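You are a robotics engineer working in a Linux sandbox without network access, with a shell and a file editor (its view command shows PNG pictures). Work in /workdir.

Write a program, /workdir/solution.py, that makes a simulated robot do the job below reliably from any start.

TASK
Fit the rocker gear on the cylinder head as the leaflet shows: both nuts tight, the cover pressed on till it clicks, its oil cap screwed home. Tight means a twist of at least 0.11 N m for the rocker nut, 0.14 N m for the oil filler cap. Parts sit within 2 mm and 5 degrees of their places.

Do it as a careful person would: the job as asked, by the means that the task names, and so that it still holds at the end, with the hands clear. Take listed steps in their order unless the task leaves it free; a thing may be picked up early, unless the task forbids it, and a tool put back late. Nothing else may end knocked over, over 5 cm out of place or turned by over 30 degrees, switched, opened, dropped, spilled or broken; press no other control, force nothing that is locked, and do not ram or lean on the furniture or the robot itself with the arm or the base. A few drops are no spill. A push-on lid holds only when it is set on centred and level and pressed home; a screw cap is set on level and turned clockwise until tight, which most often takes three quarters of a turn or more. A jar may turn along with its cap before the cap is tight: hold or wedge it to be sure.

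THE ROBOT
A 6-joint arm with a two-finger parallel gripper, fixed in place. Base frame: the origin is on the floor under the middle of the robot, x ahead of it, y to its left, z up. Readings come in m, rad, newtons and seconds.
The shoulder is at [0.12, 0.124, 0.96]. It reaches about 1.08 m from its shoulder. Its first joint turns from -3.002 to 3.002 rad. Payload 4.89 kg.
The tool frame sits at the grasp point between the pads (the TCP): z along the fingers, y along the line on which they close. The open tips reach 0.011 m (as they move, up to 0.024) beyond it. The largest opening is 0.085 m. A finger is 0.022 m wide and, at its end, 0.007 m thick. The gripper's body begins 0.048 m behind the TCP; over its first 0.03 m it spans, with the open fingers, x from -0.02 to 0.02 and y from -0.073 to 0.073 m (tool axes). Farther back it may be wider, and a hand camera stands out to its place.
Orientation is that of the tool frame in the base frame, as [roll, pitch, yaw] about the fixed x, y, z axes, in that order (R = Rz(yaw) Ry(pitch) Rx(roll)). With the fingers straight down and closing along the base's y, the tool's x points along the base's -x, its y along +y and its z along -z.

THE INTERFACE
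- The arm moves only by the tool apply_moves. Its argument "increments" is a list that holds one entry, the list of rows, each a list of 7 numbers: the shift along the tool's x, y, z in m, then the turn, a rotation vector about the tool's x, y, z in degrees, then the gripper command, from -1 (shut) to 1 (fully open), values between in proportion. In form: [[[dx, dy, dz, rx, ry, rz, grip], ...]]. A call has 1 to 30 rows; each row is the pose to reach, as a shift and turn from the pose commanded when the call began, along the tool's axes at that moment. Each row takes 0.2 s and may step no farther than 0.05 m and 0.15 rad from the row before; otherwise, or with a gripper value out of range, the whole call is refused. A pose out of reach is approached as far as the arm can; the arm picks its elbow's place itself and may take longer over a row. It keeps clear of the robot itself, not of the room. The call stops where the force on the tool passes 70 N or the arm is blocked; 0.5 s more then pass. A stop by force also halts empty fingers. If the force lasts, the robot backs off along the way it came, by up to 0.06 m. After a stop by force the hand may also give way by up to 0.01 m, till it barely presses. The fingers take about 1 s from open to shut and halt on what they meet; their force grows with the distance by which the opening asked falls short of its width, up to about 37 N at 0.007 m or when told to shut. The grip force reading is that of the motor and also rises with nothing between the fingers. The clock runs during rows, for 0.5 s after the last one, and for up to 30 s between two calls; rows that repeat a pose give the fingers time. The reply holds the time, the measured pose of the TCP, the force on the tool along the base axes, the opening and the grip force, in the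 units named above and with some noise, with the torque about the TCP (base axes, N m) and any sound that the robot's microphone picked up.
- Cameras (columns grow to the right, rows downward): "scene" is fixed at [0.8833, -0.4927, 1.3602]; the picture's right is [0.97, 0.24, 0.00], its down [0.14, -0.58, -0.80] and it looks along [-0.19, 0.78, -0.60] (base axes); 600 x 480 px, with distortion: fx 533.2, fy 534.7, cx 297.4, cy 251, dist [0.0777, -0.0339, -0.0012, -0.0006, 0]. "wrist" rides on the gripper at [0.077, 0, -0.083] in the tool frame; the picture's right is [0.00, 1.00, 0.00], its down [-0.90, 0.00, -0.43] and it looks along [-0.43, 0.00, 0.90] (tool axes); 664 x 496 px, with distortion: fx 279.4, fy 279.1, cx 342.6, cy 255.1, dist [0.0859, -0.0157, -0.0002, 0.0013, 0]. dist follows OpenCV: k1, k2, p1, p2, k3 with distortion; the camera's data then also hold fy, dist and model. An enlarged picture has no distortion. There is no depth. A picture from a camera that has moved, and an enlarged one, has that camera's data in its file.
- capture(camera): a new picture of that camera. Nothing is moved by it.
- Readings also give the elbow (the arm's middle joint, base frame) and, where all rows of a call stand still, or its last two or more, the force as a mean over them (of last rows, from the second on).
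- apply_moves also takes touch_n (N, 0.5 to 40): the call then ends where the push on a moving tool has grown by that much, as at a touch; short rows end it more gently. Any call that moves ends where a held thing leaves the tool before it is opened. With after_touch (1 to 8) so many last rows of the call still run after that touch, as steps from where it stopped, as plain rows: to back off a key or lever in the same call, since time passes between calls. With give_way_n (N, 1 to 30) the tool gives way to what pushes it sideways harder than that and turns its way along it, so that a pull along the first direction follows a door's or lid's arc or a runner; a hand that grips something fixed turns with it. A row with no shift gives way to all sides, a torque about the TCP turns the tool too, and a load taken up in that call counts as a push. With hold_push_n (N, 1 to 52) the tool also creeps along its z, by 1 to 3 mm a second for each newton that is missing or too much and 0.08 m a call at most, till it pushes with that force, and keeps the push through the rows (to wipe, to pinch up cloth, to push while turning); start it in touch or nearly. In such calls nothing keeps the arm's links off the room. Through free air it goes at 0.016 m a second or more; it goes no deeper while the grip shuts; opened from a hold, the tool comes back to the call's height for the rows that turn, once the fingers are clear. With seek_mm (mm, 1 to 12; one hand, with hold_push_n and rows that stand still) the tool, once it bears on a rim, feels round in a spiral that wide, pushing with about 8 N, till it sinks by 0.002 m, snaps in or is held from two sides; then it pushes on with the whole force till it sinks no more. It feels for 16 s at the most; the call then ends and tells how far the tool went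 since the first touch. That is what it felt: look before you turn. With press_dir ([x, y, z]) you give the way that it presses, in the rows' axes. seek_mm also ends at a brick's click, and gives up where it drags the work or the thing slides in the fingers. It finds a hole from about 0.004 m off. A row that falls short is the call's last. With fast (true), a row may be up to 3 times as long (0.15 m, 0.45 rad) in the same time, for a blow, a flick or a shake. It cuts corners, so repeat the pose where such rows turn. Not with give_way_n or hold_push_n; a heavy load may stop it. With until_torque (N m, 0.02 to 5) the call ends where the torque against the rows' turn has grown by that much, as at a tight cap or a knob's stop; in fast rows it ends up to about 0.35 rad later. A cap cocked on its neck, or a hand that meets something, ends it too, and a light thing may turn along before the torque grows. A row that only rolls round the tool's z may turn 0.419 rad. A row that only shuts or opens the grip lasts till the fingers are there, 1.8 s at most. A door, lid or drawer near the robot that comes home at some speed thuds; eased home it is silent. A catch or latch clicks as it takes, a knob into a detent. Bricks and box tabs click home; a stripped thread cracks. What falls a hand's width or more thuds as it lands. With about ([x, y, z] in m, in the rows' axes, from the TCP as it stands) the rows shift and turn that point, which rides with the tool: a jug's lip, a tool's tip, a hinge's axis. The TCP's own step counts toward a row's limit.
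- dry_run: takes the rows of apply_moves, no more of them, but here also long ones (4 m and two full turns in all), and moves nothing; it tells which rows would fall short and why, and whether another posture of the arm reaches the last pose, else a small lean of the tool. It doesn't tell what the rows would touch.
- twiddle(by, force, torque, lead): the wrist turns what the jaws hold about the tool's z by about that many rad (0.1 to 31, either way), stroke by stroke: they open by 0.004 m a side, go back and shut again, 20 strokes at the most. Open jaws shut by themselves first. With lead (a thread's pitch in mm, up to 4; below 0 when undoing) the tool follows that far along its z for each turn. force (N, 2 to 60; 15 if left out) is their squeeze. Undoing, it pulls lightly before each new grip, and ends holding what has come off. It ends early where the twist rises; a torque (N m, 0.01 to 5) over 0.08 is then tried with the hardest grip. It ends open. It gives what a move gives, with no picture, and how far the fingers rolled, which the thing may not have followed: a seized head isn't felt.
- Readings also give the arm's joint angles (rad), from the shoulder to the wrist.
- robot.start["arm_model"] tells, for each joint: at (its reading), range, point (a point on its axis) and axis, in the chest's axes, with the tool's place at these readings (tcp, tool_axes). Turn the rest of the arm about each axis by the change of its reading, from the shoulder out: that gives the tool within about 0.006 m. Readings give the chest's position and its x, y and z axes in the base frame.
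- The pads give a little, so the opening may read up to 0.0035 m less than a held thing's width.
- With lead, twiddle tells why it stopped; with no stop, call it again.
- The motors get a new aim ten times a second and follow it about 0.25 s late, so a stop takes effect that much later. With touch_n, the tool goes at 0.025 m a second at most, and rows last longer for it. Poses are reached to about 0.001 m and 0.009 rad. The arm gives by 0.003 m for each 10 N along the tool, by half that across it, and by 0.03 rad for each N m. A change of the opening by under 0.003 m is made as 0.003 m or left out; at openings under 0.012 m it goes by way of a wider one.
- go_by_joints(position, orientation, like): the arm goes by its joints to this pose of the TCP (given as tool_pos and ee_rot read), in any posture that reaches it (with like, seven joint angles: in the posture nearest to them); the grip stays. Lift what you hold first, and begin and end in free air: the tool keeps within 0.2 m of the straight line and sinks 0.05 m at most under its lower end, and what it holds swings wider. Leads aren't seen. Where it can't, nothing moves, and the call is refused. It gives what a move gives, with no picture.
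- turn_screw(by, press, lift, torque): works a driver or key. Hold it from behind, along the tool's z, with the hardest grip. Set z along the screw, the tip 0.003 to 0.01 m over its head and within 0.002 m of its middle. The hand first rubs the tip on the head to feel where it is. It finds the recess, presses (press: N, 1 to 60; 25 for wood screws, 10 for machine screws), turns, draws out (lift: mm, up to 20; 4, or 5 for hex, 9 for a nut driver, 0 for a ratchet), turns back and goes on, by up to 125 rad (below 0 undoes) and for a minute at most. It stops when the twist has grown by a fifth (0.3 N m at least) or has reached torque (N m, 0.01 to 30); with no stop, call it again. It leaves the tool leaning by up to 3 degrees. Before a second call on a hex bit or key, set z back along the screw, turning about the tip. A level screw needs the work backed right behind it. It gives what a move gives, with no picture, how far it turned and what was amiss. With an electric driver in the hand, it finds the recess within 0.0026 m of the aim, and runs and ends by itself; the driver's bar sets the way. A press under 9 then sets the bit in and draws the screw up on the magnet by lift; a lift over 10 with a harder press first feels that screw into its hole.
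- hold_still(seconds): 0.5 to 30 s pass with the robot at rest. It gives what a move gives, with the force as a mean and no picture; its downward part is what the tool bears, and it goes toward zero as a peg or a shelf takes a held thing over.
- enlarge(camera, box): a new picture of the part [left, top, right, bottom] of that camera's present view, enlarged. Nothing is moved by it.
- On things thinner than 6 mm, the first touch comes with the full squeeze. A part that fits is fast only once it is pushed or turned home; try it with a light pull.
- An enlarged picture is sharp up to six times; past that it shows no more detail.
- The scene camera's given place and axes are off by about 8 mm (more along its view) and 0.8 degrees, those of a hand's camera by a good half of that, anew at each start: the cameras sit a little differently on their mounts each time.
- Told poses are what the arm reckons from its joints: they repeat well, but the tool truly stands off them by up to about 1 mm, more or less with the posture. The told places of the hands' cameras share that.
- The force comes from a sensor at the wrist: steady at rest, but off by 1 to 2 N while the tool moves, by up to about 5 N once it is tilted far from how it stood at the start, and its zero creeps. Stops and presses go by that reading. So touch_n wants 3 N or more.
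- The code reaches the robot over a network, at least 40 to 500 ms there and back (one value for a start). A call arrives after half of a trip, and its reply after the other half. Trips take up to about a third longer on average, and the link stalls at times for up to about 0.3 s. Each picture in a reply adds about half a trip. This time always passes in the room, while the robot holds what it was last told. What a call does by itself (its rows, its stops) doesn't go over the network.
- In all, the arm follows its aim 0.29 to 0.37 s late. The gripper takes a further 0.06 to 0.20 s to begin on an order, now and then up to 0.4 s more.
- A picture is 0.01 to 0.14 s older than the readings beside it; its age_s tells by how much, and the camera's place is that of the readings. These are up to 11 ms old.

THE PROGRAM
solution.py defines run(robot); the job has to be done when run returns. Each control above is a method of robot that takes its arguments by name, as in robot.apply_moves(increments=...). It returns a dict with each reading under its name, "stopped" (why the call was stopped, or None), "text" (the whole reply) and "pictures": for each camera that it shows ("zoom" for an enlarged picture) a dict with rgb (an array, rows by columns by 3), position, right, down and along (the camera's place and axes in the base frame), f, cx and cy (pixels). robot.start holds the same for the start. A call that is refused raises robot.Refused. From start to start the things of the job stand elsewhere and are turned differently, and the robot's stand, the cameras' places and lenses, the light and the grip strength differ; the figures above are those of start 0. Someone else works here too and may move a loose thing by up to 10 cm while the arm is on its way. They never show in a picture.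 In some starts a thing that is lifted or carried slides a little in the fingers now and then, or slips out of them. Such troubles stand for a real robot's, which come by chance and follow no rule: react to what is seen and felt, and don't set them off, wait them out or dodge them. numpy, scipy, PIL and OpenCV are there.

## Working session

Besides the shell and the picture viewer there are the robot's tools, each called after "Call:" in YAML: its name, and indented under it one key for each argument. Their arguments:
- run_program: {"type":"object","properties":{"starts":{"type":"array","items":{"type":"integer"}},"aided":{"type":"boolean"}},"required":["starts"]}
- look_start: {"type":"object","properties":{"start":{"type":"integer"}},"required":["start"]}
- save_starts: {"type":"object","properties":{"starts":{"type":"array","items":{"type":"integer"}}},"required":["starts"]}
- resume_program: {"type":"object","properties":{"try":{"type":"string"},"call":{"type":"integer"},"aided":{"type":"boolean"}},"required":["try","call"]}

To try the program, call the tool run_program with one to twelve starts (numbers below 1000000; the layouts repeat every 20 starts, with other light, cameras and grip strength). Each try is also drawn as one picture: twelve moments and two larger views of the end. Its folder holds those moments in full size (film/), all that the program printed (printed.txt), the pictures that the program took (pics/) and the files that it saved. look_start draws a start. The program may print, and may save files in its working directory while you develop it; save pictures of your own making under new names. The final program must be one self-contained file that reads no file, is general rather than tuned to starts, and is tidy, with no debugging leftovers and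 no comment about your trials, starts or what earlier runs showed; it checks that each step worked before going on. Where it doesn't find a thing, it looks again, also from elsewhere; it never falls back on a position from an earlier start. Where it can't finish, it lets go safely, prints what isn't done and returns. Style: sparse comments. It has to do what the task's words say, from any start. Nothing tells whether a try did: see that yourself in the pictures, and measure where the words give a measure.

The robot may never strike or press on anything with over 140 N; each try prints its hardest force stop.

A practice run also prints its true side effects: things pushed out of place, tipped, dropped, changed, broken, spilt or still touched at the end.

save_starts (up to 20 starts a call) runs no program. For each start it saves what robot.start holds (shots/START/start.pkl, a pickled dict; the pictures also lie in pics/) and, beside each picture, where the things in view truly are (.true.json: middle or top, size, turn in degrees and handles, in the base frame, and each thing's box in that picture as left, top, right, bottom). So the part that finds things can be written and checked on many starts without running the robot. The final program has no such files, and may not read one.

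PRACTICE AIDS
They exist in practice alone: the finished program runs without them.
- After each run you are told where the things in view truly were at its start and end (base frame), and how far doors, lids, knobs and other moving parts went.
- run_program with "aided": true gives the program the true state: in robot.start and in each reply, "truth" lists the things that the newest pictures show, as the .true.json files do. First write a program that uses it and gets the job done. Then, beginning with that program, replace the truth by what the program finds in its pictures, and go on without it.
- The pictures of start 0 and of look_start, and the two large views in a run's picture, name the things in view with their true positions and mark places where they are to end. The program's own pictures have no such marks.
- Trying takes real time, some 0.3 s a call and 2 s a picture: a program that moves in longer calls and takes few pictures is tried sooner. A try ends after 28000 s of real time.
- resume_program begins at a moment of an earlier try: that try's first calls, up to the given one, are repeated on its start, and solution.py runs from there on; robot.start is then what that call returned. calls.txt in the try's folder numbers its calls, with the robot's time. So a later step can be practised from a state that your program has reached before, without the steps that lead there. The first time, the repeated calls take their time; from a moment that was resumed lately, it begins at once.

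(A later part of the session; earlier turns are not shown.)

Call:
run_program:
  starts: [0,3,7,15]
  aided: true

```text
start 0: the program ran to its end; ended at 297 s after 117 calls; force stops 0; side effects: none; picture: runs/010_start0/film.png
truly, at the start (base frame, m): small cylinder head middle [0.701, 0.305, 0.79], turned -45.0 degrees; pushrod guide plate middle [0.506, 0.343, 0.751], turned -45.0 degrees; pushrod middle [0.41, 0.438, 0.772], turned -45.0 degrees; rocker arm middle [0.875, -0.051, 0.736], turned 10.0 degrees; rocker pivot ball middle [0.788, 0.18, 0.745], turned -45.0 degrees; pushrod middle [0.449, 0.4, 0.772], turned -45.0 degrees; rocker arm middle [0.781, 0.395, 0.74], turned 53.0 degrees; rocker pivot ball middle [0.831, 0.138, 0.745], turned -45.0 degrees; cork cover gasket middle [0.569, 0.491, 0.743], turned -45.0 degrees; rocker nut middle [0.833, 0.182, 0.741], turned 59.0 degrees; rocker nut middle [0.957, 0.238, 0.741], turned 14.0 degrees; rocker cover middle [0.965, 0.108, 0.774], turned 27.0 degrees; oil filler cap middle [0.614, 0.2, 0.74], turned -159.0 degrees
truly, at the end (base frame, m): small cylinder head middle [0.701, 0.305, 0.79], turned -45.0 degrees; pushrod guide plate middle [0.506, 0.343, 0.751], turned -45.0 degrees; pushrod middle [0.41, 0.438, 0.772], turned -45.0 degrees; rocker arm middle [0.875, -0.052, 0.736], turned 10.0 degrees; rocker pivot ball middle [0.788, 0.18, 0.745], turned -45.0 degrees; pushrod middle [0.449, 0.4, 0.772], turned -45.0 degrees; rocker arm middle [0.781, 0.395, 0.74], turned 53.0 degrees; rocker pivot ball middle [0.831, 0.138, 0.745], turned -45.0 degrees; cork cover gasket middle [0.707, 0.311, 0.793], turned -45.0 degrees; rocker nut middle [0.833, 0.182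, 0.741], turned 59.0 degrees; rocker nut middle [0.957, 0.238, 0.741], turned 14.0 degrees; rocker cover middle [0.707, 0.311, 0.837], turned -45.0 degrees; oil filler cap middle [0.707, 0.311, 0.879], turned 138.0 degrees; cylinder head board middle [0.697, 0.301, 0.741], turned -45.0 degrees; cylinder head leaflet middle [0.889, 0.544, 0.853], turned -44.0 degrees
67 136s] push [-4.6 -1.8 26. ] -1.8354715654257392
[68 137s] push [-5.2 -1.9 28.6] -1.935692108456455
[69 138s] push [-5.8 -2.4 32.9] -2.035692108456444
[70 139s] eased [-0.2 -0.3  2. ] -2.035692108456444
[76 150s] seated (-0.04 -0.01 63.07 | -0.1 0.3 0.3) 0.6750880862858318 true-est [ 0.17  0.36 -0.11] yaw -45.0 tilt 0 z [0.795, 0.879]
[76 150s] CHECKPOINT 11
[80 157s] locate oil cap True q [0.65, 0.48, 0.46, 0.51] pts 274 mid [613.94 199.18 740.57] yaw -40.3 tilt 175.0 in head (12.85 -143.75 16.89 | 162.6 64.6 0.2) true-est [ 1.06  0.82 -0.57] yaw -159.0 tilt 0 z [0.732, 0.749] cpu 1.3
[80 157s] plan: none; cpu 0.0
[80 157s] plan: none; cpu 0.0
[80 157s] plan: none; cpu 0.0
[80 157s] plan: none; cpu 0.0
[80 157s] plan: none; cpu 0.0
[80 157s] plan (-0.00 0.00 -7.51 | 0.0 -0.0 105.0) w 38.6 spare 8 lean 5/0 roll -1.13/0.19 stretch 0.600 cpu 1.5
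[84 167s] close_in False off [-0.04  0.81 -0.02]
[89 176s]   . apply_moves {'touch_n': 3} F [0.1 0.1 0. ] Mz 0.010 o 38.4 g 36 stopped in row 7: TOUCH
[95 189s] locate oil cap True q [0.7, 0.66, 0.68, 0.65] pts 400 mid [740.38  87.55 741.35] yaw -1.4 tilt 0.5 in head (181.48 -134.03 0.67 | -0.4 0.2 43.6) true-est [ 0.62  0.45 -1.35] yaw 113.0 tilt 0 z [0.732, 0.749] cpu 0.4
[95 189s] plan (0.00 0.00 27.51 | 0.0 180.0 0.0) w 38.6 spare 8 lean 0/0 roll -0.04/-0.00 stretch 0.705 cpu 0.1
[99 200s] close_in False off [0.11 0.04 0.24]
[103 208s] sight CAP q 0.68 n 184 moved [-0.37 -0.12 -0.12  0.05  0.12  0.04]
[103 208s] sight HEAD q 0.45 n 15 moved [ 0.25  0.18  0.02  0.    0.   -0.01]
[103 208s]   in hand (0.50 -0.02 28.06 | -0.1 -179.9 0.1) true-est [ 0.61  0.03 -0.54] yaw 130.0 tilt 0 z [0.888, 0.906]
[107 213s] close_in False off [-0.56 -0.29  0.07]
[108 213s]   . apply_moves {'touch_n': 4} F [0.9 1.6 0.3] Mz -0.010 o 38.7 g 36 stopped in row 5: TOUCH
[108 215s] lower to -5.0 -> 11.77 True xy off [-0.01 -0.29]
[109 215s]   . twiddle {'by': 4, 'force': 20, 'torque': 0.2, 'lead': 2} F [-0.5  0.1  0.1] Mz -0.010 o 57.7 g 0 fingers rolled: 3.997 | strokes: 3
[109 234s] twiddle dz -0.9000000000000119 [-0.03, -0.06, -0.01]
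[111 234s]   . twiddle {'by': 12, 'force': 20, 'torque': 0.2, 'lead': 2} F [0.5 0.8 0.6] Mz -0.010 o 57.7 g 0 fingers rolled: 8.395 | strokes: 6 | stopped: the twist at the wrist rose to the torque asked for
[111 287s] twiddle dz -2.5000000000000577 [-0.12, 0.06, -0.01]
[117 297s] seated (0.38 -0.23 139.23 | -1.2 0.1 61.1) 0.667242150560016 true-est [-0.04  0.37 -0.7 ] yaw 138.0 tilt 0 z [0.87, 0.887]

start 3: the program ran to its end; ended at 338 s after 117 calls; force stops 0; side effects: none; picture: runs/010_start3/film.png
truly, at the start (base frame, m): small cylinder head middle [0.632, 0.178, 0.79], turned 130.0 degrees; pushrod guide plate middle [0.47, 0.166, 0.751], turned -45.0 degrees; pushrod middle [0.375, 0.262, 0.772], turned -45.0 degrees; rocker arm middle [0.83, 0.121, 0.74], turned -164.0 degrees; rocker pivot ball middle [0.753, 0.004, 0.745], turned -45.0 degrees; pushrod middle [0.414, 0.223, 0.772], turned -45.0 degrees; rocker arm middle [0.796, 0.042, 0.74], turned 47.0 degrees; rocker pivot ball middle [0.795, -0.039, 0.745], turned -45.0 degrees; cork cover gasket middle [0.534, 0.315, 0.743], turned -45.0 degrees; rocker nut middle [0.753, -0.18, 0.741], turned -21.0 degrees; rocker nut middle [0.74, 0.042, 0.741], turned 58.0 degrees; rocker cover middle [0.876, -0.214, 0.771], turned -163.0 degrees; oil filler cap middle [0.53, 0.035, 0.74], turned -56.0 degrees; cylinder head board middle [0.661, 0.124, 0.741], turned -45.0 degrees
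truly, at the end (base frame, m): small cylinder head middle [0.632, 0.178, 0.79], turned 130.0 degrees; pushrod guide plate middle [0.47, 0.166, 0.751], turned -45.0 degrees; pushrod middle [0.375, 0.262, 0.772], turned -45.0 degrees; rocker arm middle [0.83, 0.121, 0.74], turned -164.0 degrees; rocker pivot ball middle [0.753, 0.004, 0.745], turned -45.0 degrees; pushrod middle [0.414, 0.223, 0.772], turned -45.0 degrees; rocker arm middle [0.796, 0.042, 0.74], turned 47.0 degrees; rocker pivot ball middle [0.796, -0.039, 0.745], turned -45.0 degrees; cork cover gasket middle [0.625, 0.172, 0.793], turned -50.0 degrees; rocker nut middle [0.753, -0.18, 0.741], turned -21.0 degrees; rocker nut middle [0.74, 0.042, 0.741], turned 58.0 degrees; rocker cover middle [0.625, 0.172, 0.837], turned -50.0 degrees; oil filler cap middle [0.625, 0.172, 0.879], turned -112.0 degrees; cylinder head board middle [0.661, 0.124, 0.741], turned -45.0 degrees; cylinder head leaflet middle [0.915, 0.311, 0.853], turned -47.0 degrees
h [-5.3 -0.2 29.2] -1.021308271847432
[68 157s] push [-5.2 -0.5 30.7] -2.721308271847467
[69 158s] push [-6.7 -0.9 35.3] -2.7229233761373317
[70 160s] eased [1.  0.  1.2] -2.7229233761373317
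[76 172s] seated (0.07 0.01 62.86 | 0.2 -0.2 0.1) 0.7481621938335579 true-est [0.24 0.3  0.58] yaw -50.0 tilt 0 z [0.795, 0.879]
[76 172s] CHECKPOINT 11
[80 185s] locate oil cap True q [0.59, 0.63, 0.54, 0.53, 0.6, 0.43] pts 274 mid [529.23  34.73 740.8 ] yaw -49.3 tilt 175.4 in head (-45.61 160.63 17.50 | 77.3 -162.2 -7.3) true-est [ 0.77  0.27 -0.8 ] yaw -56.0 tilt 0 z [0.732, 0.749] cpu 1.0
[80 185s] plan: none; cpu 0.0
[80 185s] plan: none; cpu 0.0
[80 185s] plan: none; cpu 0.0
[80 185s] plan: none; cpu 0.0
[80 185s] plan: none; cpu 0.0
[80 185s] plan (-0.00 0.00 -7.51 | 0.0 -0.0 120.0) w 38.6 spare 8 lean 5/0 roll -1.22/0.24 stretch 0.446 cpu 1.6
[84 197s] close_in False off [ 0.63 -0.   -0.66]
[89 208s]   . apply_moves {'touch_n': 3} F [ 1.4 -0.1  0.6] Mz 0.020 o 38.7 g 37 stopped in row 6: TOUCH
[95 222s] locate oil cap True q [0.69, 0.67, 0.68, 0.67] pts 401 mid [647.34 -32.6  741.45] yaw -6.9 tilt 1.0 in head (-172.88 112.87 1.67 | 0.8 -0.9 -136.4) true-est [ 0.66 -0.4  -1.45] yaw -146.0 tilt 0 z [0.732, 0.749] cpu 0.5
[95 222s] plan (0.00 0.00 27.51 | 23.5 178.5 0.0) w 38.6 spare 8 lean 1/0 roll 0.09/-0.10 stretch 0.583 cpu 0.1
[99 234s] close_in False off [-0.14  0.11 -0.05]
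[103 243s] sight CAP q 0.68 n 160 moved [-0.27  0.04 -0.17 -0.65  0.82  0.1 ]
[103 243s] sight HEAD q 0.18 n 6 moved [ 0.13 -0.12 -0.    0.    0.   -0.  ]
[103 243s]   in hand (0.18 0.08 27.83 | -23.5 -177.5 -0.6) true-est [ 0.58  0.   -0.87] yaw -118.0 tilt 1 z [0.887, 0.905]
[107 250s] close_in False off [-0.12 -0.25  0.31]
[108 250s]   . apply_moves {'touch_n': 4} F [0.3 0.2 0.3] Mz -0.020 o 38.4 g 36 stopped in row 4: TOUCH
[108 252s] lower to -5.0 -> 12.31 True xy off [0.16 0.58]
[109 252s]   . twiddle {'by': 4, 'force': 20, 'torque': 0.2, 'lead': 2} F [ 0.9  0.5 -0.5] Mz 0.010 o 57.2 g 0 fingers rolled: 3.997 | strokes: 3
[109 272s] twiddle dz -1.3999999999999568 [-0.09, 0.12, 0.01]
[111 272s]   . twiddle {'by': 12, 'force': 20, 'torque': 0.2, 'lead': 2} F [1.  0.2 0.2] Mz 0.000 o 57.6 g 0 fingers rolled: 8.221 | strokes: 6 | stopped: the twist at the wrist rose to the torque asked for
[111 326s] twiddle dz -1.9000000000000128 [-0.04, 0.15, 0.0]
[117 337s] seated (0.08 -0.04 138.90 | 0.3 -0.2 -106.4) 0.6116799768796262 true-est [ 0.13 -0.56  0.14] yaw -112.0 tilt 0 z [0.87, 0.887]

start 7: the program ran to its end; ended at 268 s after 102 calls; force stops 0; side effects: none; picture: runs/010_start7/film.png
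truly, at the start (base frame, m): small cylinder head middle [0.386, -0.701, 0.79], turned -84.0 degrees; pushrod guide plate middle [0.585, -0.55, 0.751], turned -180.0 degrees; pushrod middle [0.72, -0.55, 0.772], turned -180.0 degrees; rocker arm middle [0.475, -0.54, 0.74], turned -102.0 degrees; rocker pivot ball middle [0.27, -0.635, 0.745], turned -180.0 degrees; pushrod middle [0.665, -0.55, 0.772], turned -180.0 degrees; rocker arm middle [0.083, -0.478, 0.736], turned -137.0 degrees; rocker pivot ball middle [0.21, -0.635, 0.745], turned -180.0 degrees; cork cover gasket middle [0.645, -0.7, 0.743], turned -180.0 degrees; rocker nut middle [0.191, -0.461, 0.728], turned -3.0 degrees; rocker nut middle [0.349, -0.547, 0.741], turned 147.0 degrees; rocker cover middle [0.058, -0.691, 0.774], turned 48.0 degrees; oil filler cap middle [0.352, -0.487, 0.74], turned 80.0 degrees
truly, at the end (base frame, m): small cylinder head middle [0.386, -0.701, 0.79], turned -84.0 degrees; pushrod guide plate middle [0.585, -0.55, 0.751], turned -180.0 degrees; pushrod middle [0.72, -0.55, 0.772], turned -180.0 degrees; rocker arm middle [0.475, -0.54, 0.74], turned -102.0 degrees; rocker pivot ball middle [0.27, -0.635, 0.745], turned -180.0 degrees; pushrod middle [0.665, -0.55, 0.772], turned -180.0 degrees; rocker arm middle [0.082, -0.478, 0.736], turned -137.0 degrees; rocker pivot ball middle [0.21, -0.635, 0.745], turned -180.0 degrees; cork cover gasket middle [0.395, -0.7, 0.793], turned 96.0 degrees; rocker nut middle [0.191, -0.461, 0.728], turned -3.0 degrees; rocker nut middle [0.349, -0.547, 0.741], turned 147.0 degrees; rocker cover middle [0.395, -0.7, 0.837], turned 96.0 degrees; oil filler cap middle [0.395, -0.7, 0.879], turned 95.0 degrees; cylinder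 head board middle [0.42, -0.655, 0.741], turned -180.0 degrees; cylinder head leaflet middle [0.497, -0.97, 0.853], turned -176.0 degrees
se_in False off [-0.1  -0.34 -0.68]
[59 128s]   . apply_moves {'touch_n': 5} F [ 0.4 -0.4 -1.1] Mz 0.000 o 28.9 g 34 stopped in row 12: TOUCH
[59 131s] lower to -2.0 -> 1.62 True xy off [0.18 0.06]
[60 132s] push [-0.1 -0.1  2.7] 1.5224105296027801
[61 133s] push [-0.1  0.   6.9] 1.4224105296027911
[62 135s] push [-0.4  1.2 10.8] 1.4224105296027911
[63 136s] push [-0.8  1.7 14.5] 1.4224105296027911
[64 137s] push [-1.4  2.4 17.7] 1.3225097140718844
[65 138s] push [-1.4  3.6 21.6] 1.223160913757071
[66 139s] push [-0.8  3.3 24.4] 0.7252569385088892
[67 140s] push [-0.3  1.6 26.6] 0.4275507663701328
[68 140s]   . apply_moves {} F [-1.4  4.4 26. ] Mz -0.030 o 28.9 g 34 heard: snap
[68 141s] push [-1.4  4.4 26. ] -1.8756892755166232
[69 142s] push [-1.6  4.4 27.8] -3.375689275516569
[70 144s] eased [ 0.6 -1.1  1.4] -3.2761678831215724
[76 154s] seated (0.19 0.30 63.17 | -0.2 0.3 -179.8) 0.771299587774504 true-est [-0.08  0.2   0.19] yaw 96.0 tilt 0 z [0.795, 0.879]
[76 154s] CHECKPOINT 11
[80 163s] locate oil cap True q [0.67, 0.7, 0.64, 0.67, 0.58, 0.66] pts 405 mid [ 351.69 -486.99  740.52] yaw 74.7 tilt 0.9 in head (-216.63 -19.99 0.80 | 0.8 1.1 158.5) true-est [ 0.31 -0.01 -0.52] yaw 80.0 tilt 0 z [0.732, 0.749] cpu 0.8
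[80 163s] plan (0.00 0.00 27.51 | 173.9 46.6 0.0) w 38.6 spare 8 lean 1/0 roll 0.05/-0.10 stretch 0.560 cpu 0.1
[84 172s] close_in False off [ 0.46 -0.22 -0.03]
[88 179s] sight CAP q 0.70 n 172 moved [ 0.1  -0.03 -0.09  0.78  0.46 -0.04]
[88 179s] sight HEAD q 0.83 n 22 moved [ 0.11 -0.06  0.   -0.    0.    0.  ]
[88 179s]   in hand (0.26 0.08 27.68 | -173.5 -46.5 1.3) true-est [ 0.08 -0.15  0.08] yaw 87.0 tilt 1 z [0.888, 0.906]
[92 185s] close_in False off [-0.78  0.44  0.48]
[93 185s]   . apply_moves {'touch_n': 4} F [ 0.  -0.7  1.1] Mz 0.020 o 38.8 g 37 stopped in row 5: TOUCH
[93 187s] lower to -5.0 -> 11.68 True xy off [-0.03 -0.09]
[94 187s]   . twiddle {'by': 4, 'force': 20, 'torque': 0.2, 'lead': 2} F [-0.2 -1.1  0.4] Mz -0.010 o 57.5 g 0 fingers rolled: 3.997 | strokes: 3
[94 206s] twiddle dz -1.8000000000000238 [0.18, -0.03, -0.01]
[96 206s]   . twiddle {'by': 12, 'force': 20, 'torque': 0.2, 'lead': 2} F [-0.3 -0.1  0.7] Mz 0.010 o 58.1 g 0 fingers rolled: 8.221 | strokes: 6 | stopped: the twist at the wrist rose to the torque asked for
[96 258s] twiddle dz -3.9000000000000146 [0.03, -0.04, 0.01]
[102 268s] seated (-0.05 -0.32 139.77 | 0.2 0.4 165.3) 0.6451622176734472 true-est [ 0.22 -0.06 -0.82] yaw 95.0 tilt 0 z [0.87, 0.887]

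start 15: the program ran to its end; ended at 389 s after 162 calls; force stops 0; side effects: none; picture: runs/010_start15/film.png
truly, at the start (base frame, m): small cylinder head middle [0.269, -0.665, 0.79], turned -135.0 degrees; pushrod guide plate middle [0.308, -0.47, 0.751], turned -135.0 degrees; pushrod middle [0.403, -0.375, 0.772], turned -135.0 degrees; rocker arm middle [0.208, -0.521, 0.74], turned 94.0 degrees; rocker pivot ball middle [0.145, -0.753, 0.745], turned -135.0 degrees; pushrod middle [0.364, -0.414, 0.772], turned -135.0 degrees; rocker arm middle [0.032, -0.644, 0.736], turned -99.0 degrees; rocker pivot ball middle [0.103, -0.795, 0.745], turned -135.0 degrees; cork cover gasket middle [0.456, -0.534, 0.743], turned -135.0 degrees; rocker nut middle [-0.005, -0.835, 0.741], turned -81.0 degrees; rocker nut middle [0.334, -0.749, 0.741], turned 160.0 degrees; rocker cover middle [0.182, -0.841, 0.774], turned -162.0 degrees; oil filler cap middle [0.429, -0.301, 0.738], turned -66.0 degrees; cylinder head board middle [0.265, -0.661, 0.741], turned -135.0 degrees
truly, at the end (base frame, m): small cylinder head middle [0.269, -0.665, 0.79], turned -135.0 degrees; pushrod guide plate middle [0.308, -0.47, 0.751], turned -135.0 degrees; pushrod middle [0.403, -0.375, 0.772], turned -135.0 degrees; rocker arm middle [0.208, -0.521, 0.74], turned 94.0 degrees; rocker pivot ball middle [0.145, -0.753, 0.745], turned -135.0 degrees; pushrod middle [0.364, -0.414, 0.772], turned -135.0 degrees; rocker arm middle [0.032, -0.644, 0.736], turned -99.0 degrees; rocker pivot ball middle [0.103, -0.796, 0.745], turned -135.0 degrees; cork cover gasket middle [0.275, -0.672, 0.793], turned -135.0 degrees; rocker nut middle [-0.005, -0.835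, 0.741], turned -81.0 degrees; rocker nut middle [0.334, -0.749, 0.741], turned 160.0 degrees; rocker cover middle [0.276, -0.672, 0.837], turned -135.0 degrees; oil filler cap middle [0.276, -0.672, 0.879], turned 13.0 degrees; cylinder head board middle [0.265, -0.661, 0.741], turned -135.0 degrees; cylinder head leaflet middle [0.507, -0.883, 0.853], turned -123.0 degrees
21s] plan: none; cpu 0.0
[110 221s] plan: none; cpu 0.0
[110 221s] plan: none; cpu 0.0
[110 221s] plan (-0.00 -0.00 -10.51 | -0.0 -0.0 -120.0) w 38.6 spare 8 lean 2/0 roll 0.09/0.02 stretch 0.672 cpu 1.2
[114 233s] close_in False off [ 0.11 -0.01  0.14]
[119 240s]   . apply_moves {'touch_n': 3} F [-0.2  0.2  0.6] Mz 0.010 o 39.2 g 38 stopped in row 8: TOUCH
[125 252s] locate oil cap True q [0.75, 0.73, 0.71, 0.66] pts 304 mid [ 505.82 -477.02  738.91] yaw 163.1 tilt 177.4 in head (-300.65 25.61 15.52 | 68.7 164.0 -2.2) true-est [0.18 0.02 1.09] yaw 34.0 tilt 0 z [0.732, 0.749] cpu 0.4
[125 252s] plan: none; cpu 0.0
[125 252s] plan: none; cpu 0.0
[125 252s] plan: none; cpu 0.0
[125 252s] plan: none; cpu 0.0
[125 252s] plan: none; cpu 0.0
[125 252s] plan (-0.00 -0.00 -10.51 | -0.0 -0.0 -120.0) w 38.6 spare 8 lean 3/0 roll 0.04/0.02 stretch 0.674 cpu 0.9
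[129 264s] close_in False off [0.25 0.05 0.1 ]
[134 271s]   . apply_moves {'touch_n': 3} F [0.2 0.3 0.3] Mz 0.010 o 38.8 g 38 stopped in row 9: TOUCH
[140 284s] locate oil cap True q [0.72, 0.71, 0.7, 0.66] pts 400 mid [ 505.92 -477.29  741.26] yaw 1.1 tilt 1.6 in head (-300.17 25.35 1.09 | -1.8 1.2 136.1) true-est [ 0.08  0.29 -1.26] yaw 36.0 tilt 0 z [0.732, 0.749] cpu 0.4
[140 284s] plan (0.00 0.00 27.51 | 90.0 155.9 0.0) w 38.6 spare 8 lean 2/0 roll 0.01/0.12 stretch 0.670 cpu 0.1
[144 294s] close_in False off [ 0.05 -0.15 -0.16]
[148 302s] sight CAP q 0.66 n 185 moved [ 0.13  0.53 -0.09  0.05 -0.57  0.01]
[148 302s] sight HEAD q 0.07 n 3 moved [-0.07 -0.02  0.    0.   -0.    0.  ]
[148 302s]   in hand (0.68 0.13 27.63 | 89.9 155.7 -0.8) true-est [ 0.33 -0.28 -0.07] yaw 5.0 tilt 1 z [0.887, 0.906]
[152 307s] close_in False off [ 0.29 -0.28  0.09]
[153 307s]   . apply_moves {'touch_n': 4} F [-0.5  0.1  0.8] Mz 0.020 o 38.8 g 38 stopped in row 5: TOUCH
[153 308s] lower to -5.0 -> 12.19 True xy off [-0.19  0.05]
[154 308s]   . twiddle {'by': 4, 'force': 20, 'torque': 0.2, 'lead': 2} F [0.6 0.  0.3] Mz 0.010 o 57.7 g 0 fingers rolled: 3.997 | strokes: 3
[154 328s] twiddle dz -1.7999999999999128 [-0.02, 0.08, 0.01]
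[156 328s]   . twiddle {'by': 12, 'force': 20, 'torque': 0.2, 'lead': 2} F [0.  0.3 0. ] Mz 0.000 o 58.1 g 0 fingers rolled: 8.447 | strokes: 6 | stopped: the twist at the wrist rose to the torque asked for
[156 378s] twiddle dz -3.7000000000000366 [-0.05, 0.01, 0.0]
[162 388s] seated (0.10 0.49 139.24 | -0.5 0.4 103.6) 0.6454131732152989 true-est [ 0.29 -0.07 -0.52] yaw 13.0 tilt 0 z [0.87, 0.887]
```

```bash
cd /workdir; for d in $(ls -d runs/* | tail -4); do echo $d; cut -c1-250 $d/printed.txt | grep -v "in hand\|CHECK"; done
```

```text
runs/010_start0
[16 36s] calibrated (2.88 2.64 4.68 | 0.1 0.0 0.0) head (706.99 310.46 732.03 | -0.0 -0.1 -45.0) q [0.77, 0.77, 0.85, 0.83, 0.9, 0.82, 0.46, 0.85, 0.87] cpu 2.5
[20 46s] locate gasket True q [0.86, 0.68, 0.44, 0.17, 0.22, 0.89] pts 1087 mid [569.13 490.82 743.48] yaw -45.0 tilt 0.1 in head (-225.01 29.98 10.24 | 0.1 0.0 0.0) true-est [-0.13  0.18 -0.48] yaw -45.0 tilt 0 z [0.742, 0.745] cpu 0.8
[20 46s] plan (0.00 -44.10 24.24 | 0.0 180.0 0.0) w 9.0 spare 8 lean 0/0 roll 1.35/1.01 stretch 0.675 cpu 0.4
[24 58s] close_in False off [ 0.09  0.06 -0.38]
[28 65s] sight GASKET q 0.89 n 351 moved [-0.31  0.1   0.02 -0.11  0.05  0.  ]
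[28 65s] sight HEAD q 0.84 n 681 moved [-0.23  0.18  0.03 -0.   -0.01  0.  ]
[33 72s] close_in False off [-0.41  0.23  0.44]
[34 72s]   . apply_moves {'touch_n': 3} F [0.1 0.1 1. ] Mz 0.000 o 8.7 g 37 stopped in row 12: TOUCH
[34 75s] gasket at (-0.16 -0.11 68.30 | -4.9 -0.1 0.3)
[41 89s] seated (0.52 -0.26 59.74 | -0.5 -0.2 -0.4) 0.7646118124276743 true-est [ 0.13  0.84 -0.3 ] yaw -45.0 tilt 0 z [0.792, 0.795]
[45 98s] locate rocker cover True q [0.84, 0.84, 0.84, 0.39, 0.4, 0.75] pts 1159 mid [964.79 107.92 773.66] yaw 26.7 tilt 0.2 in head (325.66 39.06 -0.87 | 0.0 0.3 71.8) true-est [0.21 0.08 0.34] yaw 27.0 tilt 0 z [0.732, 0.816] cpu 1.6
[45 98s] plan (-2.92 -0.78 95.17 | -22.2 168.6 1.9) w 29.8 spare 8 lean 10/10 roll -0.79/0.82 stretch 0.945 cpu 0.1
[49 108s] close_in False off [0.04 0.01 0.06]
[53 116s] sight COVER q 0.87 n 432 moved [-0.6   0.16  0.19  0.08  0.15 -0.3 ]
[53 116s] sight HEAD q 0.77 n 187 moved [ 0.01 -0.05 -0.02 -0.01  0.01  0.02]
[58 124s] close_in False off [-0.44  0.5   0.03]
[59 124s]   . apply_moves {'touch_n': 5} F [-0.5 -0.2 -0.6] Mz 0.030 o 28.8 g 36 stopped in row 13: TOUCH
[59 127s] lower to -2.0 -> 1.33 True xy off [-0.13  0.56]
[60 128s] push [-0.2 -0.4  3.2] 1.2266419569474385
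[61 129s] push [-0.7 -0.7  7.3] 1.1266419569474495
[62 130s] push [-1.  -0.8 11.4] 1.0327685412366838
[63 132s] push [-2.1 -0.7 15.2] 0.939111495625311
[64 132s]   . apply_moves {} F [-4.1 -1.6 18. ] Mz 0.010 o 28.8 g 37 heard: snap
[64 133s] push [-4.1 -1.6 18. ] -0.054165075599743595
[65 134s] push [-3.5 -1.4 21.1] -0.04652737711963173
[66 135s] push [-4.1 -1.8 23.6] -1.2431459747894724
[67 136s] push [-4.6 -1.8 26. ] -1.8354715654257392
[68 137s] push [-5.2 -1.9 28.6] -1.935692108456455
[69 138s] push [-5.8 -2.4 32.9] -2.035692108456444
[70 139s] eased [-0.2 -0.3  2. ] -2.035692108456444
[76 150s] seated (-0.04 -0.01 63.07 | -0.1 0.3 0.3) 0.6750880862858318 true-est [ 0.17  0.36 -0.11] yaw -45.0 tilt 0 z [0.795, 0.879]
[80 157s] locate oil cap True q [0.65, 0.48, 0.46, 0.51] pts 274 mid [613.94 199.18 740.57] yaw -40.3 tilt 175.0 in head (12.85 -143.75 16.89 | 162.6 64.6 0.2) true-est [ 1.06  0.82 -0.57] yaw -159.0 tilt 0 z [0.732, 0.749] cpu 1.3
[80 157s] plan: none; cpu 0.0
[80 157s] plan: none; cpu 0.0
[80 157s] plan: none; cpu 0.0
[80 157s] plan: none; cpu 0.0
[80 157s] plan: none; cpu 0.0
[80 157s] plan (-0.00 0.00 -7.51 | 0.0 -0.0 105.0) w 38.6 spare 8 lean 5/0 roll -1.13/0.19 stretch 0.600 cpu 1.5
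[84 167s] close_in False off [-0.04  0.81 -0.02]
[89 176s]   . apply_moves {'touch_n': 3} F [0.1 0.1 0. ] Mz 0.010 o 38.4 g 36 stopped in row 7: TOUCH
[95 189s] locate oil cap True q [0.7, 0.66, 0.68, 0.65] pts 400 mid [740.38  87.55 741.35] yaw -1.4 tilt 0.5 in head (181.48 -134.03 0.67 | -0.4 0.2 43.6) true-est [ 0.62  0.45 -1.35] yaw 113.0 tilt 0 z [0.732, 0.749] cpu 0.4
[95 189s] plan (0.00 0.00 27.51 | 0.0 180.0 0.0) w 38.6 spare 8 lean 0/0 roll -0.04/-0.00 stretch 0.705 cpu 0.1
[99 200s] close_in False off [0.11 0.04 0.24]
[103 208s] sight CAP q 0.68 n 184 moved [-0.37 -0.12 -0.12  0.05  0.12  0.04]
[103 208s] sight HEAD q 0.45 n 15 moved [ 0.25  0.18  0.02  0.    0.   -0.01]
[107 213s] close_in False off [-0.56 -0.29  0.07]
[108 213s]   . apply_moves {'touch_n': 4} F [0.9 1.6 0.3] Mz -0.010 o 38.7 g 36 stopped in row 5: TOUCH
[108 215s] lower to -5.0 -> 11.77 True xy off [-0.01 -0.29]
[109 215s]   . twiddle {'by': 4, 'force': 20, 'torque': 0.2, 'lead': 2} F [-0.5  0.1  0.1] Mz -0.010 o 57.7 g 0 fingers rolled: 3.997 | strokes: 3
[109 234s] twiddle dz -0.9000000000000119 [-0.03, -0.06, -0.01]
[111 234s]   . twiddle {'by': 12, 'force': 20, 'torque': 0.2, 'lead': 2} F [0.5 0.8 0.6] Mz -0.010 o 57.7 g 0 fingers rolled: 8.395 | strokes: 6 | stopped: the twist at the wrist rose to the torque asked for
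[111 287s] twiddle dz -2.5000000000000577 [-0.12, 0.06, -0.01]
[117 297s] seated (0.38 -0.23 139.23 | -1.2 0.1 61.1) 0.667242150560016 true-est [-0.04  0.37 -0.7 ] yaw 138.0 tilt 0 z [0.87, 0.887]
runs/010_start15
[16 37s] calibrated (0.51 0.79 -8.86 | -0.0 0.0 -0.6) head (275.70 -672.11 731.86 | 0.0 -0.1 -135.0) q [0.66, 0.68, 0.8, 0.78, 0.9, 0.85, 0.85, 0.82, 0.83] cpu 2.6
[20 46s] locate gasket True q [0.84, 0.44, 0.52, 0.18, 0.19, 0.85] pts 1083 mid [ 455.91 -534.11  743.58] yaw -135.0 tilt 0.2 in head (-224.98 30.02 10.26 | 0.1 -0.0 -0.0) true-est [ 0.09  0.11 -0.58] yaw -135.0 tilt 0 z [0.742, 0.745] cpu 0.8
[20 46s] plan (0.00 -44.10 24.24 | 0.0 180.0 0.0) w 9.0 spare 8 lean 0/0 roll 1.19/0.86 stretch 0.622 cpu 0.3
[24 58s] close_in False off [ 0.34 -0.33  0.24]
[28 64s] sight GASKET q 0.94 n 369 moved [ 0.5   0.38 -0.05  0.3  -0.03  0.19]
[28 64s] sight HEAD q 0.78 n 702 moved [ 0.17  0.26  0.03 -0.01  0.01  0.  ]
[33 72s] close_in False off [-0.34  0.29 -0.37]
[34 72s]   . apply_moves {'touch_n': 3} F [-0.8  0.   0.3] Mz 0.000 o 8.8 g 38 stopped in row 11: TOUCH
[34 74s] gasket at (0.19 -0.18 67.68 | -5.1 0.1 0.1)
[41 87s] seated (0.53 -0.49 60.07 | -0.1 0.2 -0.0) 0.7857602484364258 true-est [-0.09 -0.23 -0.45] yaw -135.0 tilt 0 z [0.792, 0.795]
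[45 96s] locate rocker cover True q [0.87, 0.87, 0.87, 0.45, 0.39, 0.74] pts 1026 mid [ 182.25 -841.53  773.63] yaw 18.0 tilt 0.4 in head (186.04 53.45 -0.47 | 0.3 0.6 153.0) true-est [-0.25  0.53  0.37] yaw -162.0 tilt 0 z [0.732, 0.816] cpu 1.1
[45 96s] plan (0.00 0.00 95.44 | 155.9 90.0 0.0) w 29.8 spare 8 lean 0/0 roll 0.19/-0.14 stretch 0.918 cpu 0.1
[49 105s] close_in False off [-0.25 -0.44  0.33]
[53 112s] sight COVER q 0.81 n 527 moved [ 0.14  0.13  0.29 -0.29 -0.16 -0.37]
[53 112s] sight HEAD q 0.80 n 190 moved [-0.27  0.14 -0.01  0.   -0.01 -0.01]
[58 119s] close_in False off [ 0.13  0.78 -0.35]
[59 119s]   . apply_moves {'touch_n': 5} F [-0.6  0.1 -1.3] Mz 0.000 o 30.1 g 38 stopped in row 12: TOUCH
[59 122s] lower to -2.0 -> 1.45 True xy off [-0.22  0.26]
[60 123s] push [-0.4  0.   2.8] 1.353437344321362
[61 124s] push [-0.3  0.6  7.3] 1.253437344321373
[62 125s] push [-0.6  1.  11. ] 1.2525725002360266
[63 126s] push [-0.7  2.5 15.3] 0.9525725002359486
[64 127s] push [-0.1  0.9 19. ] 0.9505514387010416
[65 127s]   . apply_moves {} F [-0.9  4.7 21.5] Mz -0.020 o 30.1 g 38 heard: snap
[65 128s] push [-0.9  4.7 21.5] 0.15055143870101872
[66 130s] push [-0.5  5.3 25.1] 0.05055143870102974
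[67 131s] push [ 0.   3.5 24.6] -2.2502367448747895
[68 132s] push [ 0.5  1.5 24.7] -3.7507454623193492
[69 133s] push [ 0.5  2.8 28.7] -3.8508051891880113
[70 134s] eased [ 0.1 -0.7  1.2] -3.8503180368899548
[76 144s] seated (0.02 -0.08 62.76 | 0.3 0.6 180.0) 0.7117761343968481 true-est [ 0.49 -0.24  0.37] yaw -135.0 tilt 0 z [0.795, 0.879]
[80 154s] locate oil cap True q [0.67, 0.65, 0.67, 0.73, 0.67, 0.73] pts 306 mid [ 428.46 -301.59  737.1 ] yaw -86.4 tilt 143.1 in head (-374.91 -153.50 12.44 | 57.3 133.3 19.8) true-est [0.54 0.59 0.9 ] yaw -67.0 tilt 37 z [0.716, 0.761] cpu 0.7
[80 154s] plan: none; cpu 0.0
[80 154s] plan: none; cpu 0.0
[80 154s] plan: none; cpu 0.0
[80 154s] plan: none; cpu 0.0
[80 154s] plan: none; cpu 0.0
[80 154s] plan (-4.96 4.96 -9.27 | 7.9 19.0 -44.5) w 38.6 spare 8 lean 17/20 roll 1.56/-0.20 stretch 0.448 cpu 1.2
[84 165s] close_in False off [-0.51 -0.83 -0.14]
[89 176s]   . apply_moves {'touch_n': 3} F [-1.  -0.4  1. ] Mz -0.010 o 38.8 g 38 stopped in row 10: TOUCH
[95 190s] locate oil cap True q [0.67, 0.68, 0.68, 0.69] pts 303 mid [ 506.08 -477.33  738.84] yaw -107.1 tilt 177.3 in head (-300.00 25.62 15.45 | -79.7 -158.5 1.2) true-est [-0.08  0.33  1.16] yaw 22.0 tilt 0 z [0.732, 0.749] cpu 0.5
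[95 190s] plan: none; cpu 0.0
[95 190s] plan: none; cpu 0.0
[95 190s] plan: none; cpu 0.0
[95 190s] plan: none; cpu 0.0
[95 190s] plan: none; cpu 0.0
[95 190s] plan (-0.00 -0.00 -10.51 | -0.0 -0.0 -120.0) w 38.6 spare 8 lean 3/0 roll 0.15/0.02 stretch 0.660 cpu 0.9
[99 201s] close_in False off [ 0.28  0.21 -0.03]
[104 208s]   . apply_moves {'touch_n': 3} F [0.2 0.4 0.3] Mz -0.010 o 39.2 g 39 stopped in row 8: TOUCH
[110 221s] locate oil cap True q [0.7, 0.72, 0.73, 0.63] pts 304 mid [ 506.19 -477.27  739.17] yaw -179.7 tilt 177.6 in head (-300.76 26.00 15.78 | 72.7 162.2 -1.6) true-est [0.81 0.27 0.83] yaw 30.0 tilt 0 z [0.732, 0.749] cpu 0.5
[110 221s] plan: none; cpu 0.0
[110 221s] plan: none; cpu 0.0
[110 221s] plan: none; cpu 0.0
[110 221s] plan: none; cpu 0.0
[110 221s] plan: none; cpu 0.0
[110 221s] plan (-0.00 -0.00 -10.51 | -0.0 -0.0 -120.0) w 38.6 spare 8 lean 2/0 roll 0.09/0.02 stretch 0.672 cpu 1.2
[114 233s] close_in False off [ 0.11 -0.01  0.14]
[119 240s]   . apply_moves {'touch_n': 3} F [-0.2  0.2  0.6] Mz 0.010 o 39.2 g 38 stopped in row 8: TOUCH
[125 252s] locate oil cap True q [0.75, 0.73, 0.71, 0.66] pts 304 mid [ 505.82 -477.02  738.91] yaw 163.1 tilt 177.4 in head (-300.65 25.61 15.52 | 68.7 164.0 -2.2) true-est [0.18 0.02 1.09] yaw 34.0 tilt 0 z [0.732, 0.749] cpu 0.4
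[125 252s] plan: none; cpu 0.0
[125 252s] plan: none; cpu 0.0
[125 252s] plan: none; cpu 0.0
[125 252s] plan: none; cpu 0.0
[125 252s] plan: none; cpu 0.0
[125 252s] plan (-0.00 -0.00 -10.51 | -0.0 -0.0 -120.0) w 38.6 spare 8 lean 3/0 roll 0.04/0.02 stretch 0.674 cpu 0.9
[129 264s] close_in False off [0.25 0.05 0.1 ]
[134 271s]   . apply_moves {'touch_n': 3} F [0.2 0.3 0.3] Mz 0.010 o 38.8 g 38 stopped in row 9: TOUCH
[140 284s] locate oil cap True q [0.72, 0.71, 0.7, 0.66] pts 400 mid [ 505.92 -477.29  741.26] yaw 1.1 tilt 1.6 in head (-300.17 25.35 1.09 | -1.8 1.2 136.1) true-est [ 0.08  0.29 -1.26] yaw 36.0 tilt 0 z [0.732, 0.749] cpu 0.4
[140 284s] plan (0.00 0.00 27.51 | 90.0 155.9 0.0) w 38.6 spare 8 lean 2/0 roll 0.01/0.12 stretch 0.670 cpu 0.1
[144 294s] close_in False off [ 0.05 -0.15 -0.16]
[148 302s] sight CAP q 0.66 n 185 moved [ 0.13  0.53 -0.09  0.05 -0.57  0.01]
[148 302s] sight HEAD q 0.07 n 3 moved [-0.07 -0.02  0.    0.   -0.    0.  ]
[152 307s] close_in False off [ 0.29 -0.28  0.09]
[153 307s]   . apply_moves {'touch_n': 4} F [-0.5  0.1  0.8] Mz 0.020 o 38.8 g 38 stopped in row 5: TOUCH
[153 308s] lower to -5.0 -> 12.19 True xy off [-0.19  0.05]
[154 308s]   . twiddle {'by': 4, 'force': 20, 'torque': 0.2, 'lead': 2} F [0.6 0.  0.3] Mz 0.010 o 57.7 g 0 fingers rolled: 3.997 | strokes: 3
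[154 328s] twiddle dz -1.7999999999999128 [-0.02, 0.08, 0.01]
[156 328s]   . twiddle {'by': 12, 'force': 20, 'torque': 0.2, 'lead': 2} F [0.  0.3 0. ] Mz 0.000 o 58.1 g 0 fingers rolled: 8.447 | strokes: 6 | stopped: the twist at the wrist rose to the torque asked for
[156 378s] twiddle dz -3.7000000000000366 [-0.05, 0.01, 0.0]
[162 388s] seated (0.10 0.49 139.24 | -0.5 0.4 103.6) 0.6454131732152989 true-est [ 0.29 -0.07 -0.52] yaw 13.0 tilt 0 z [0.87, 0.887]
runs/010_start3
[16 40s] calibrated (-1.01 -1.47 1.29 | 0.1 0.0 0.3) head (624.38 172.59 731.55 | 0.2 0.0 129.5) q [0.74, 0.7, 0.83, 0.79, 0.86, 0.83, 0.89, 0.84, 0.86] cpu 2.3
[20 50s] locate gasket True q [0.89, 0.46, 0.7, 0.21, 0.2, 0.86] pts 1102 mid [533.34 314.65 743.29] yaw -45.2 tilt 0.3 in head (167.54 -20.13 9.93 | -0.1 -0.6 -174.7) true-est [ 0.66  0.35 -0.29] yaw -45.0 tilt 0 z [0.742, 0.745] cpu 1.0
[20 50s] plan (0.00 -44.10 24.24 | 0.0 180.0 0.0) w 9.0 spare 8 lean 0/0 roll 1.10/0.90 stretch 0.501 cpu 0.4
[24 64s] close_in False off [ 0.45  0.1  -0.  ]
[28 71s] sight GASKET q 0.94 n 349 moved [ 0.23 -0.01  0.15 -0.19  0.26 -0.1 ]
[28 71s] sight HEAD q 0.83 n 691 moved [ 0.19  0.14  0.04  0.   -0.02 -0.  ]
[33 80s] close_in False off [-0.38  0.03 -0.11]
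[34 80s]   . apply_moves {'touch_n': 3} F [0.6 0.2 0.7] Mz 0.010 o 8.8 g 38 stopped in row 11: TOUCH
[34 83s] gasket at (-0.10 0.35 68.10 | -0.2 8.3 -179.7)
[41 99s] seated (0.06 0.76 60.08 | -0.2 0.1 180.0) 0.8120176110062406 true-est [ 0.91 -0.25 -0.16] yaw -50.0 tilt 0 z [0.792, 0.795]
[45 110s] locate rocker cover True q [0.62, 0.52, 0.79, 0.42, 0.41, 0.75] pts 1050 mid [ 875.18 -213.66  770.27] yaw 17.2 tilt 8.4 in head (-451.46 53.08 -2.10 | 8.6 -4.6 -112.1) true-est [ 0.82 -0.34  0.73] yaw -163.0 tilt 8 z [0.72, 0.822] cpu 1.3
[45 110s] plan (0.00 0.00 95.44 | 127.3 127.3 0.0) w 29.8 spare 8 lean 8/0 roll 0.83/-0.62 stretch 0.954 cpu 0.1
[49 122s] close_in False off [-0.43  0.03 -0.63]
[53 132s] sight COVER q 0.82 n 481 moved [ 0.02  0.72  0.41  0.33 -0.04 -0.27]
[53 132s] sight HEAD q 0.85 n 145 moved [-0.16 -0.   -0.03  0.01 -0.01 -0.01]
[58 141s] close_in False off [-0.04  0.26 -0.32]
[59 141s]   . apply_moves {'touch_n': 5} F [ 0.3  0.  -1.6] Mz 0.010 o 30.0 g 37 stopped in row 12: TOUCH
[59 144s] lower to -2.0 -> 1.68 True xy off [-0.   -0.15]
[60 146s] push [0.1 0.3 2.8] 1.373159068424834
[61 147s] push [-0.7  0.2  7.3] 1.272901555254613
[62 149s] push [-1.7  0.  11.9] 1.173159068424856
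[63 149s]   . apply_moves {} F [-3.1  0.1 14.9] Mz 0.010 o 30.0 g 37 heard: snap
[63 150s] push [-3.1  0.1 14.9] 0.3739926034448393
[64 152s] push [-3.5 -0.2 19.4] 0.3739926034448393
[65 153s] push [-4.5 -0.3 24. ] 0.3748520171567016
[66 154s] push [-5.9 -0.5 28.3] 0.37608928159404975
[67 156s] push [-5.3 -0.2 29.2] -1.021308271847432
[68 157s] push [-5.2 -0.5 30.7] -2.721308271847467
[69 158s] push [-6.7 -0.9 35.3] -2.7229233761373317
[70 160s] eased [1.  0.  1.2] -2.7229233761373317
[76 172s] seated (0.07 0.01 62.86 | 0.2 -0.2 0.1) 0.7481621938335579 true-est [0.24 0.3  0.58] yaw -50.0 tilt 0 z [0.795, 0.879]
[80 185s] locate oil cap True q [0.59, 0.63, 0.54, 0.53, 0.6, 0.43] pts 274 mid [529.23  34.73 740.8 ] yaw -49.3 tilt 175.4 in head (-45.61 160.63 17.50 | 77.3 -162.2 -7.3) true-est [ 0.77  0.27 -0.8 ] yaw -56.0 tilt 0 z [0.732, 0.749] cpu 1.0
[80 185s] plan: none; cpu 0.0
[80 185s] plan: none; cpu 0.0
[80 185s] plan: none; cpu 0.0
[80 185s] plan: none; cpu 0.0
[80 185s] plan: none; cpu 0.0
[80 185s] plan (-0.00 0.00 -7.51 | 0.0 -0.0 120.0) w 38.6 spare 8 lean 5/0 roll -1.22/0.24 stretch 0.446 cpu 1.6
[84 197s] close_in False off [ 0.63 -0.   -0.66]
[89 208s]   . apply_moves {'touch_n': 3} F [ 1.4 -0.1  0.6] Mz 0.020 o 38.7 g 37 stopped in row 6: TOUCH
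[95 222s] locate oil cap True q [0.69, 0.67, 0.68, 0.67] pts 401 mid [647.34 -32.6  741.45] yaw -6.9 tilt 1.0 in head (-172.88 112.87 1.67 | 0.8 -0.9 -136.4) true-est [ 0.66 -0.4  -1.45] yaw -146.0 tilt 0 z [0.732, 0.749] cpu 0.5
[95 222s] plan (0.00 0.00 27.51 | 23.5 178.5 0.0) w 38.6 spare 8 lean 1/0 roll 0.09/-0.10 stretch 0.583 cpu 0.1
[99 234s] close_in False off [-0.14  0.11 -0.05]
[103 243s] sight CAP q 0.68 n 160 moved [-0.27  0.04 -0.17 -0.65  0.82  0.1 ]
[103 243s] sight HEAD q 0.18 n 6 moved [ 0.13 -0.12 -0.    0.    0.   -0.  ]
[107 250s] close_in False off [-0.12 -0.25  0.31]
[108 250s]   . apply_moves {'touch_n': 4} F [0.3 0.2 0.3] Mz -0.020 o 38.4 g 36 stopped in row 4: TOUCH
[108 252s] lower to -5.0 -> 12.31 True xy off [0.16 0.58]
[109 252s]   . twiddle {'by': 4, 'force': 20, 'torque': 0.2, 'lead': 2} F [ 0.9  0.5 -0.5] Mz 0.010 o 57.2 g 0 fingers rolled: 3.997 | strokes: 3
[109 272s] twiddle dz -1.3999999999999568 [-0.09, 0.12, 0.01]
[111 272s]   . twiddle {'by': 12, 'force': 20, 'torque': 0.2, 'lead': 2} F [1.  0.2 0.2] Mz 0.000 o 57.6 g 0 fingers rolled: 8.221 | strokes: 6 | stopped: the twist at the wrist rose to the torque asked for
[111 326s] twiddle dz -1.9000000000000128 [-0.04, 0.15, 0.0]
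[117 337s] seated (0.08 -0.04 138.90 | 0.3 -0.2 -106.4) 0.6116799768796262 true-est [ 0.13 -0.56  0.14] yaw -112.0 tilt 0 z [0.87, 0.887]
runs/010_start7
[16 37s] calibrated (-1.27 -0.96 2.40 | -0.1 -0.1 -0.1) head (394.88 -700.14 731.65 | -0.1 -0.0 -83.8) q [0.79, 0.79, 0.84, 0.86, 0.87, 0.46, 0.85, 0.82, 0.81] cpu 2.5
[20 48s] locate gasket True q [0.92, 0.52, 0.56, 0.26, 0.37, 0.91] pts 1078 mid [ 644.74 -700.19  743.39] yaw 180.0 tilt 0.1 in head (27.07 248.38 10.45 | -0.0 0.2 -96.2) true-est [ 0.26  0.19 -0.39] yaw -180.0 tilt 0 z [0.742, 0.745] cpu 0.8
[20 48s] plan (0.00 -44.10 24.24 | 180.0 -0.0 0.0) w 9.0 spare 8 lean 0/0 roll -1.00/0.22 stretch 0.942 cpu 0.2
[24 58s] close_in False off [-0.43  0.21  0.14]
[28 66s] sight GASKET q 0.92 n 350 moved [ 0.01 -0.03  0.26  0.13  0.42 -0.04]
[28 66s] sight HEAD q 0.79 n 691 moved [-0.12  0.06  0.02 -0.    0.   -0.01]
[33 74s] close_in False off [-0.45 -0.04 -0.26]
[34 74s]   . apply_moves {'touch_n': 3} F [ 0.  -0.9  1. ] Mz 0.020 o 8.8 g 43 stopped in row 11: TOUCH
[34 77s] gasket at (0.12 -0.15 67.86 | -0.2 8.6 -179.7)
[41 91s] seated (0.25 0.17 59.82 | -0.4 -0.4 -179.8) 0.7991874796844572 true-est [-0.01  0.23  0.02] yaw 96.0 tilt 0 z [0.792, 0.795]
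[45 101s] locate rocker cover True q [0.9, 0.9, 0.44, 0.9, 0.4, 0.79] pts 1144 mid [  58.16 -690.97  773.66] yaw 47.6 tilt 0.1 in head (-45.39 -333.58 -0.30 | 0.2 -0.1 131.4) true-est [-0.16 -0.03  0.34] yaw 48.0 tilt 0 z [0.732, 0.816] cpu 1.2
[45 101s] plan (0.00 0.00 95.44 | 178.5 23.5 0.0) w 29.8 spare 8 lean 0/0 roll 0.28/-0.10 stretch 0.720 cpu 0.1
[49 113s] close_in False off [-0.29 -0.29 -0.1 ]
[53 121s] sight COVER q 0.76 n 403 moved [-0.26  0.74  0.1   0.25  0.19 -0.31]
[53 121s] sight HEAD q 0.83 n 113 moved [ 0.06 -0.04 -0.03 -0.01 -0.   -0.01]
[58 128s] close_in False off [-0.1  -0.34 -0.68]
[59 128s]   . apply_moves {'touch_n': 5} F [ 0.4 -0.4 -1.1] Mz 0.000 o 28.9 g 34 stopped in row 12: TOUCH
[59 131s] lower to -2.0 -> 1.62 True xy off [0.18 0.06]
[60 132s] push [-0.1 -0.1  2.7] 1.5224105296027801
[61 133s] push [-0.1  0.   6.9] 1.4224105296027911
[62 135s] push [-0.4  1.2 10.8] 1.4224105296027911
[63 136s] push [-0.8  1.7 14.5] 1.4224105296027911
[64 137s] push [-1.4  2.4 17.7] 1.3225097140718844
[65 138s] push [-1.4  3.6 21.6] 1.223160913757071
[66 139s] push [-0.8  3.3 24.4] 0.7252569385088892
[67 140s] push [-0.3  1.6 26.6] 0.4275507663701328
[68 140s]   . apply_moves {} F [-1.4  4.4 26. ] Mz -0.030 o 28.9 g 34 heard: snap
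[68 141s] push [-1.4  4.4 26. ] -1.8756892755166232
[69 142s] push [-1.6  4.4 27.8] -3.375689275516569
[70 144s] eased [ 0.6 -1.1  1.4] -3.2761678831215724
[76 154s] seated (0.19 0.30 63.17 | -0.2 0.3 -179.8) 0.771299587774504 true-est [-0.08  0.2   0.19] yaw 96.0 tilt 0 z [0.795, 0.879]
[80 163s] locate oil cap True q [0.67, 0.7, 0.64, 0.67, 0.58, 0.66] pts 405 mid [ 351.69 -486.99  740.52] yaw 74.7 tilt 0.9 in head (-216.63 -19.99 0.80 | 0.8 1.1 158.5) true-est [ 0.31 -0.01 -0.52] yaw 80.0 tilt 0 z [0.732, 0.749] cpu 0.8
[80 163s] plan (0.00 0.00 27.51 | 173.9 46.6 0.0) w 38.6 spare 8 lean 1/0 roll 0.05/-0.10 stretch 0.560 cpu 0.1
[84 172s] close_in False off [ 0.46 -0.22 -0.03]
[88 179s] sight CAP q 0.70 n 172 moved [ 0.1  -0.03 -0.09  0.78  0.46 -0.04]
[88 179s] sight HEAD q 0.83 n 22 moved [ 0.11 -0.06  0.   -0.    0.    0.  ]
[92 185s] close_in False off [-0.78  0.44  0.48]
[93 185s]   . apply_moves {'touch_n': 4} F [ 0.  -0.7  1.1] Mz 0.020 o 38.8 g 37 stopped in row 5: TOUCH
[93 187s] lower to -5.0 -> 11.68 True xy off [-0.03 -0.09]
[94 187s]   . twiddle {'by': 4, 'force': 20, 'torque': 0.2, 'lead': 2} F [-0.2 -1.1  0.4] Mz -0.010 o 57.5 g 0 fingers rolled: 3.997 | strokes: 3
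[94 206s] twiddle dz -1.8000000000000238 [0.18, -0.03, -0.01]
[96 206s]   . twiddle {'by': 12, 'force': 20, 'torque': 0.2, 'lead': 2} F [-0.3 -0.1  0.7] Mz 0.010 o 58.1 g 0 fingers rolled: 8.221 | strokes: 6 | stopped: the twist at the wrist rose to the torque asked for
[96 258s] twiddle dz -3.9000000000000146 [0.03, -0.04, 0.01]
[102 268s] seated (-0.05 -0.32 139.77 | 0.2 0.4 165.3) 0.6451622176734472 true-est [ 0.22 -0.06 -0.82] yaw 95.0 tilt 0 z [0.87, 0.887]
```

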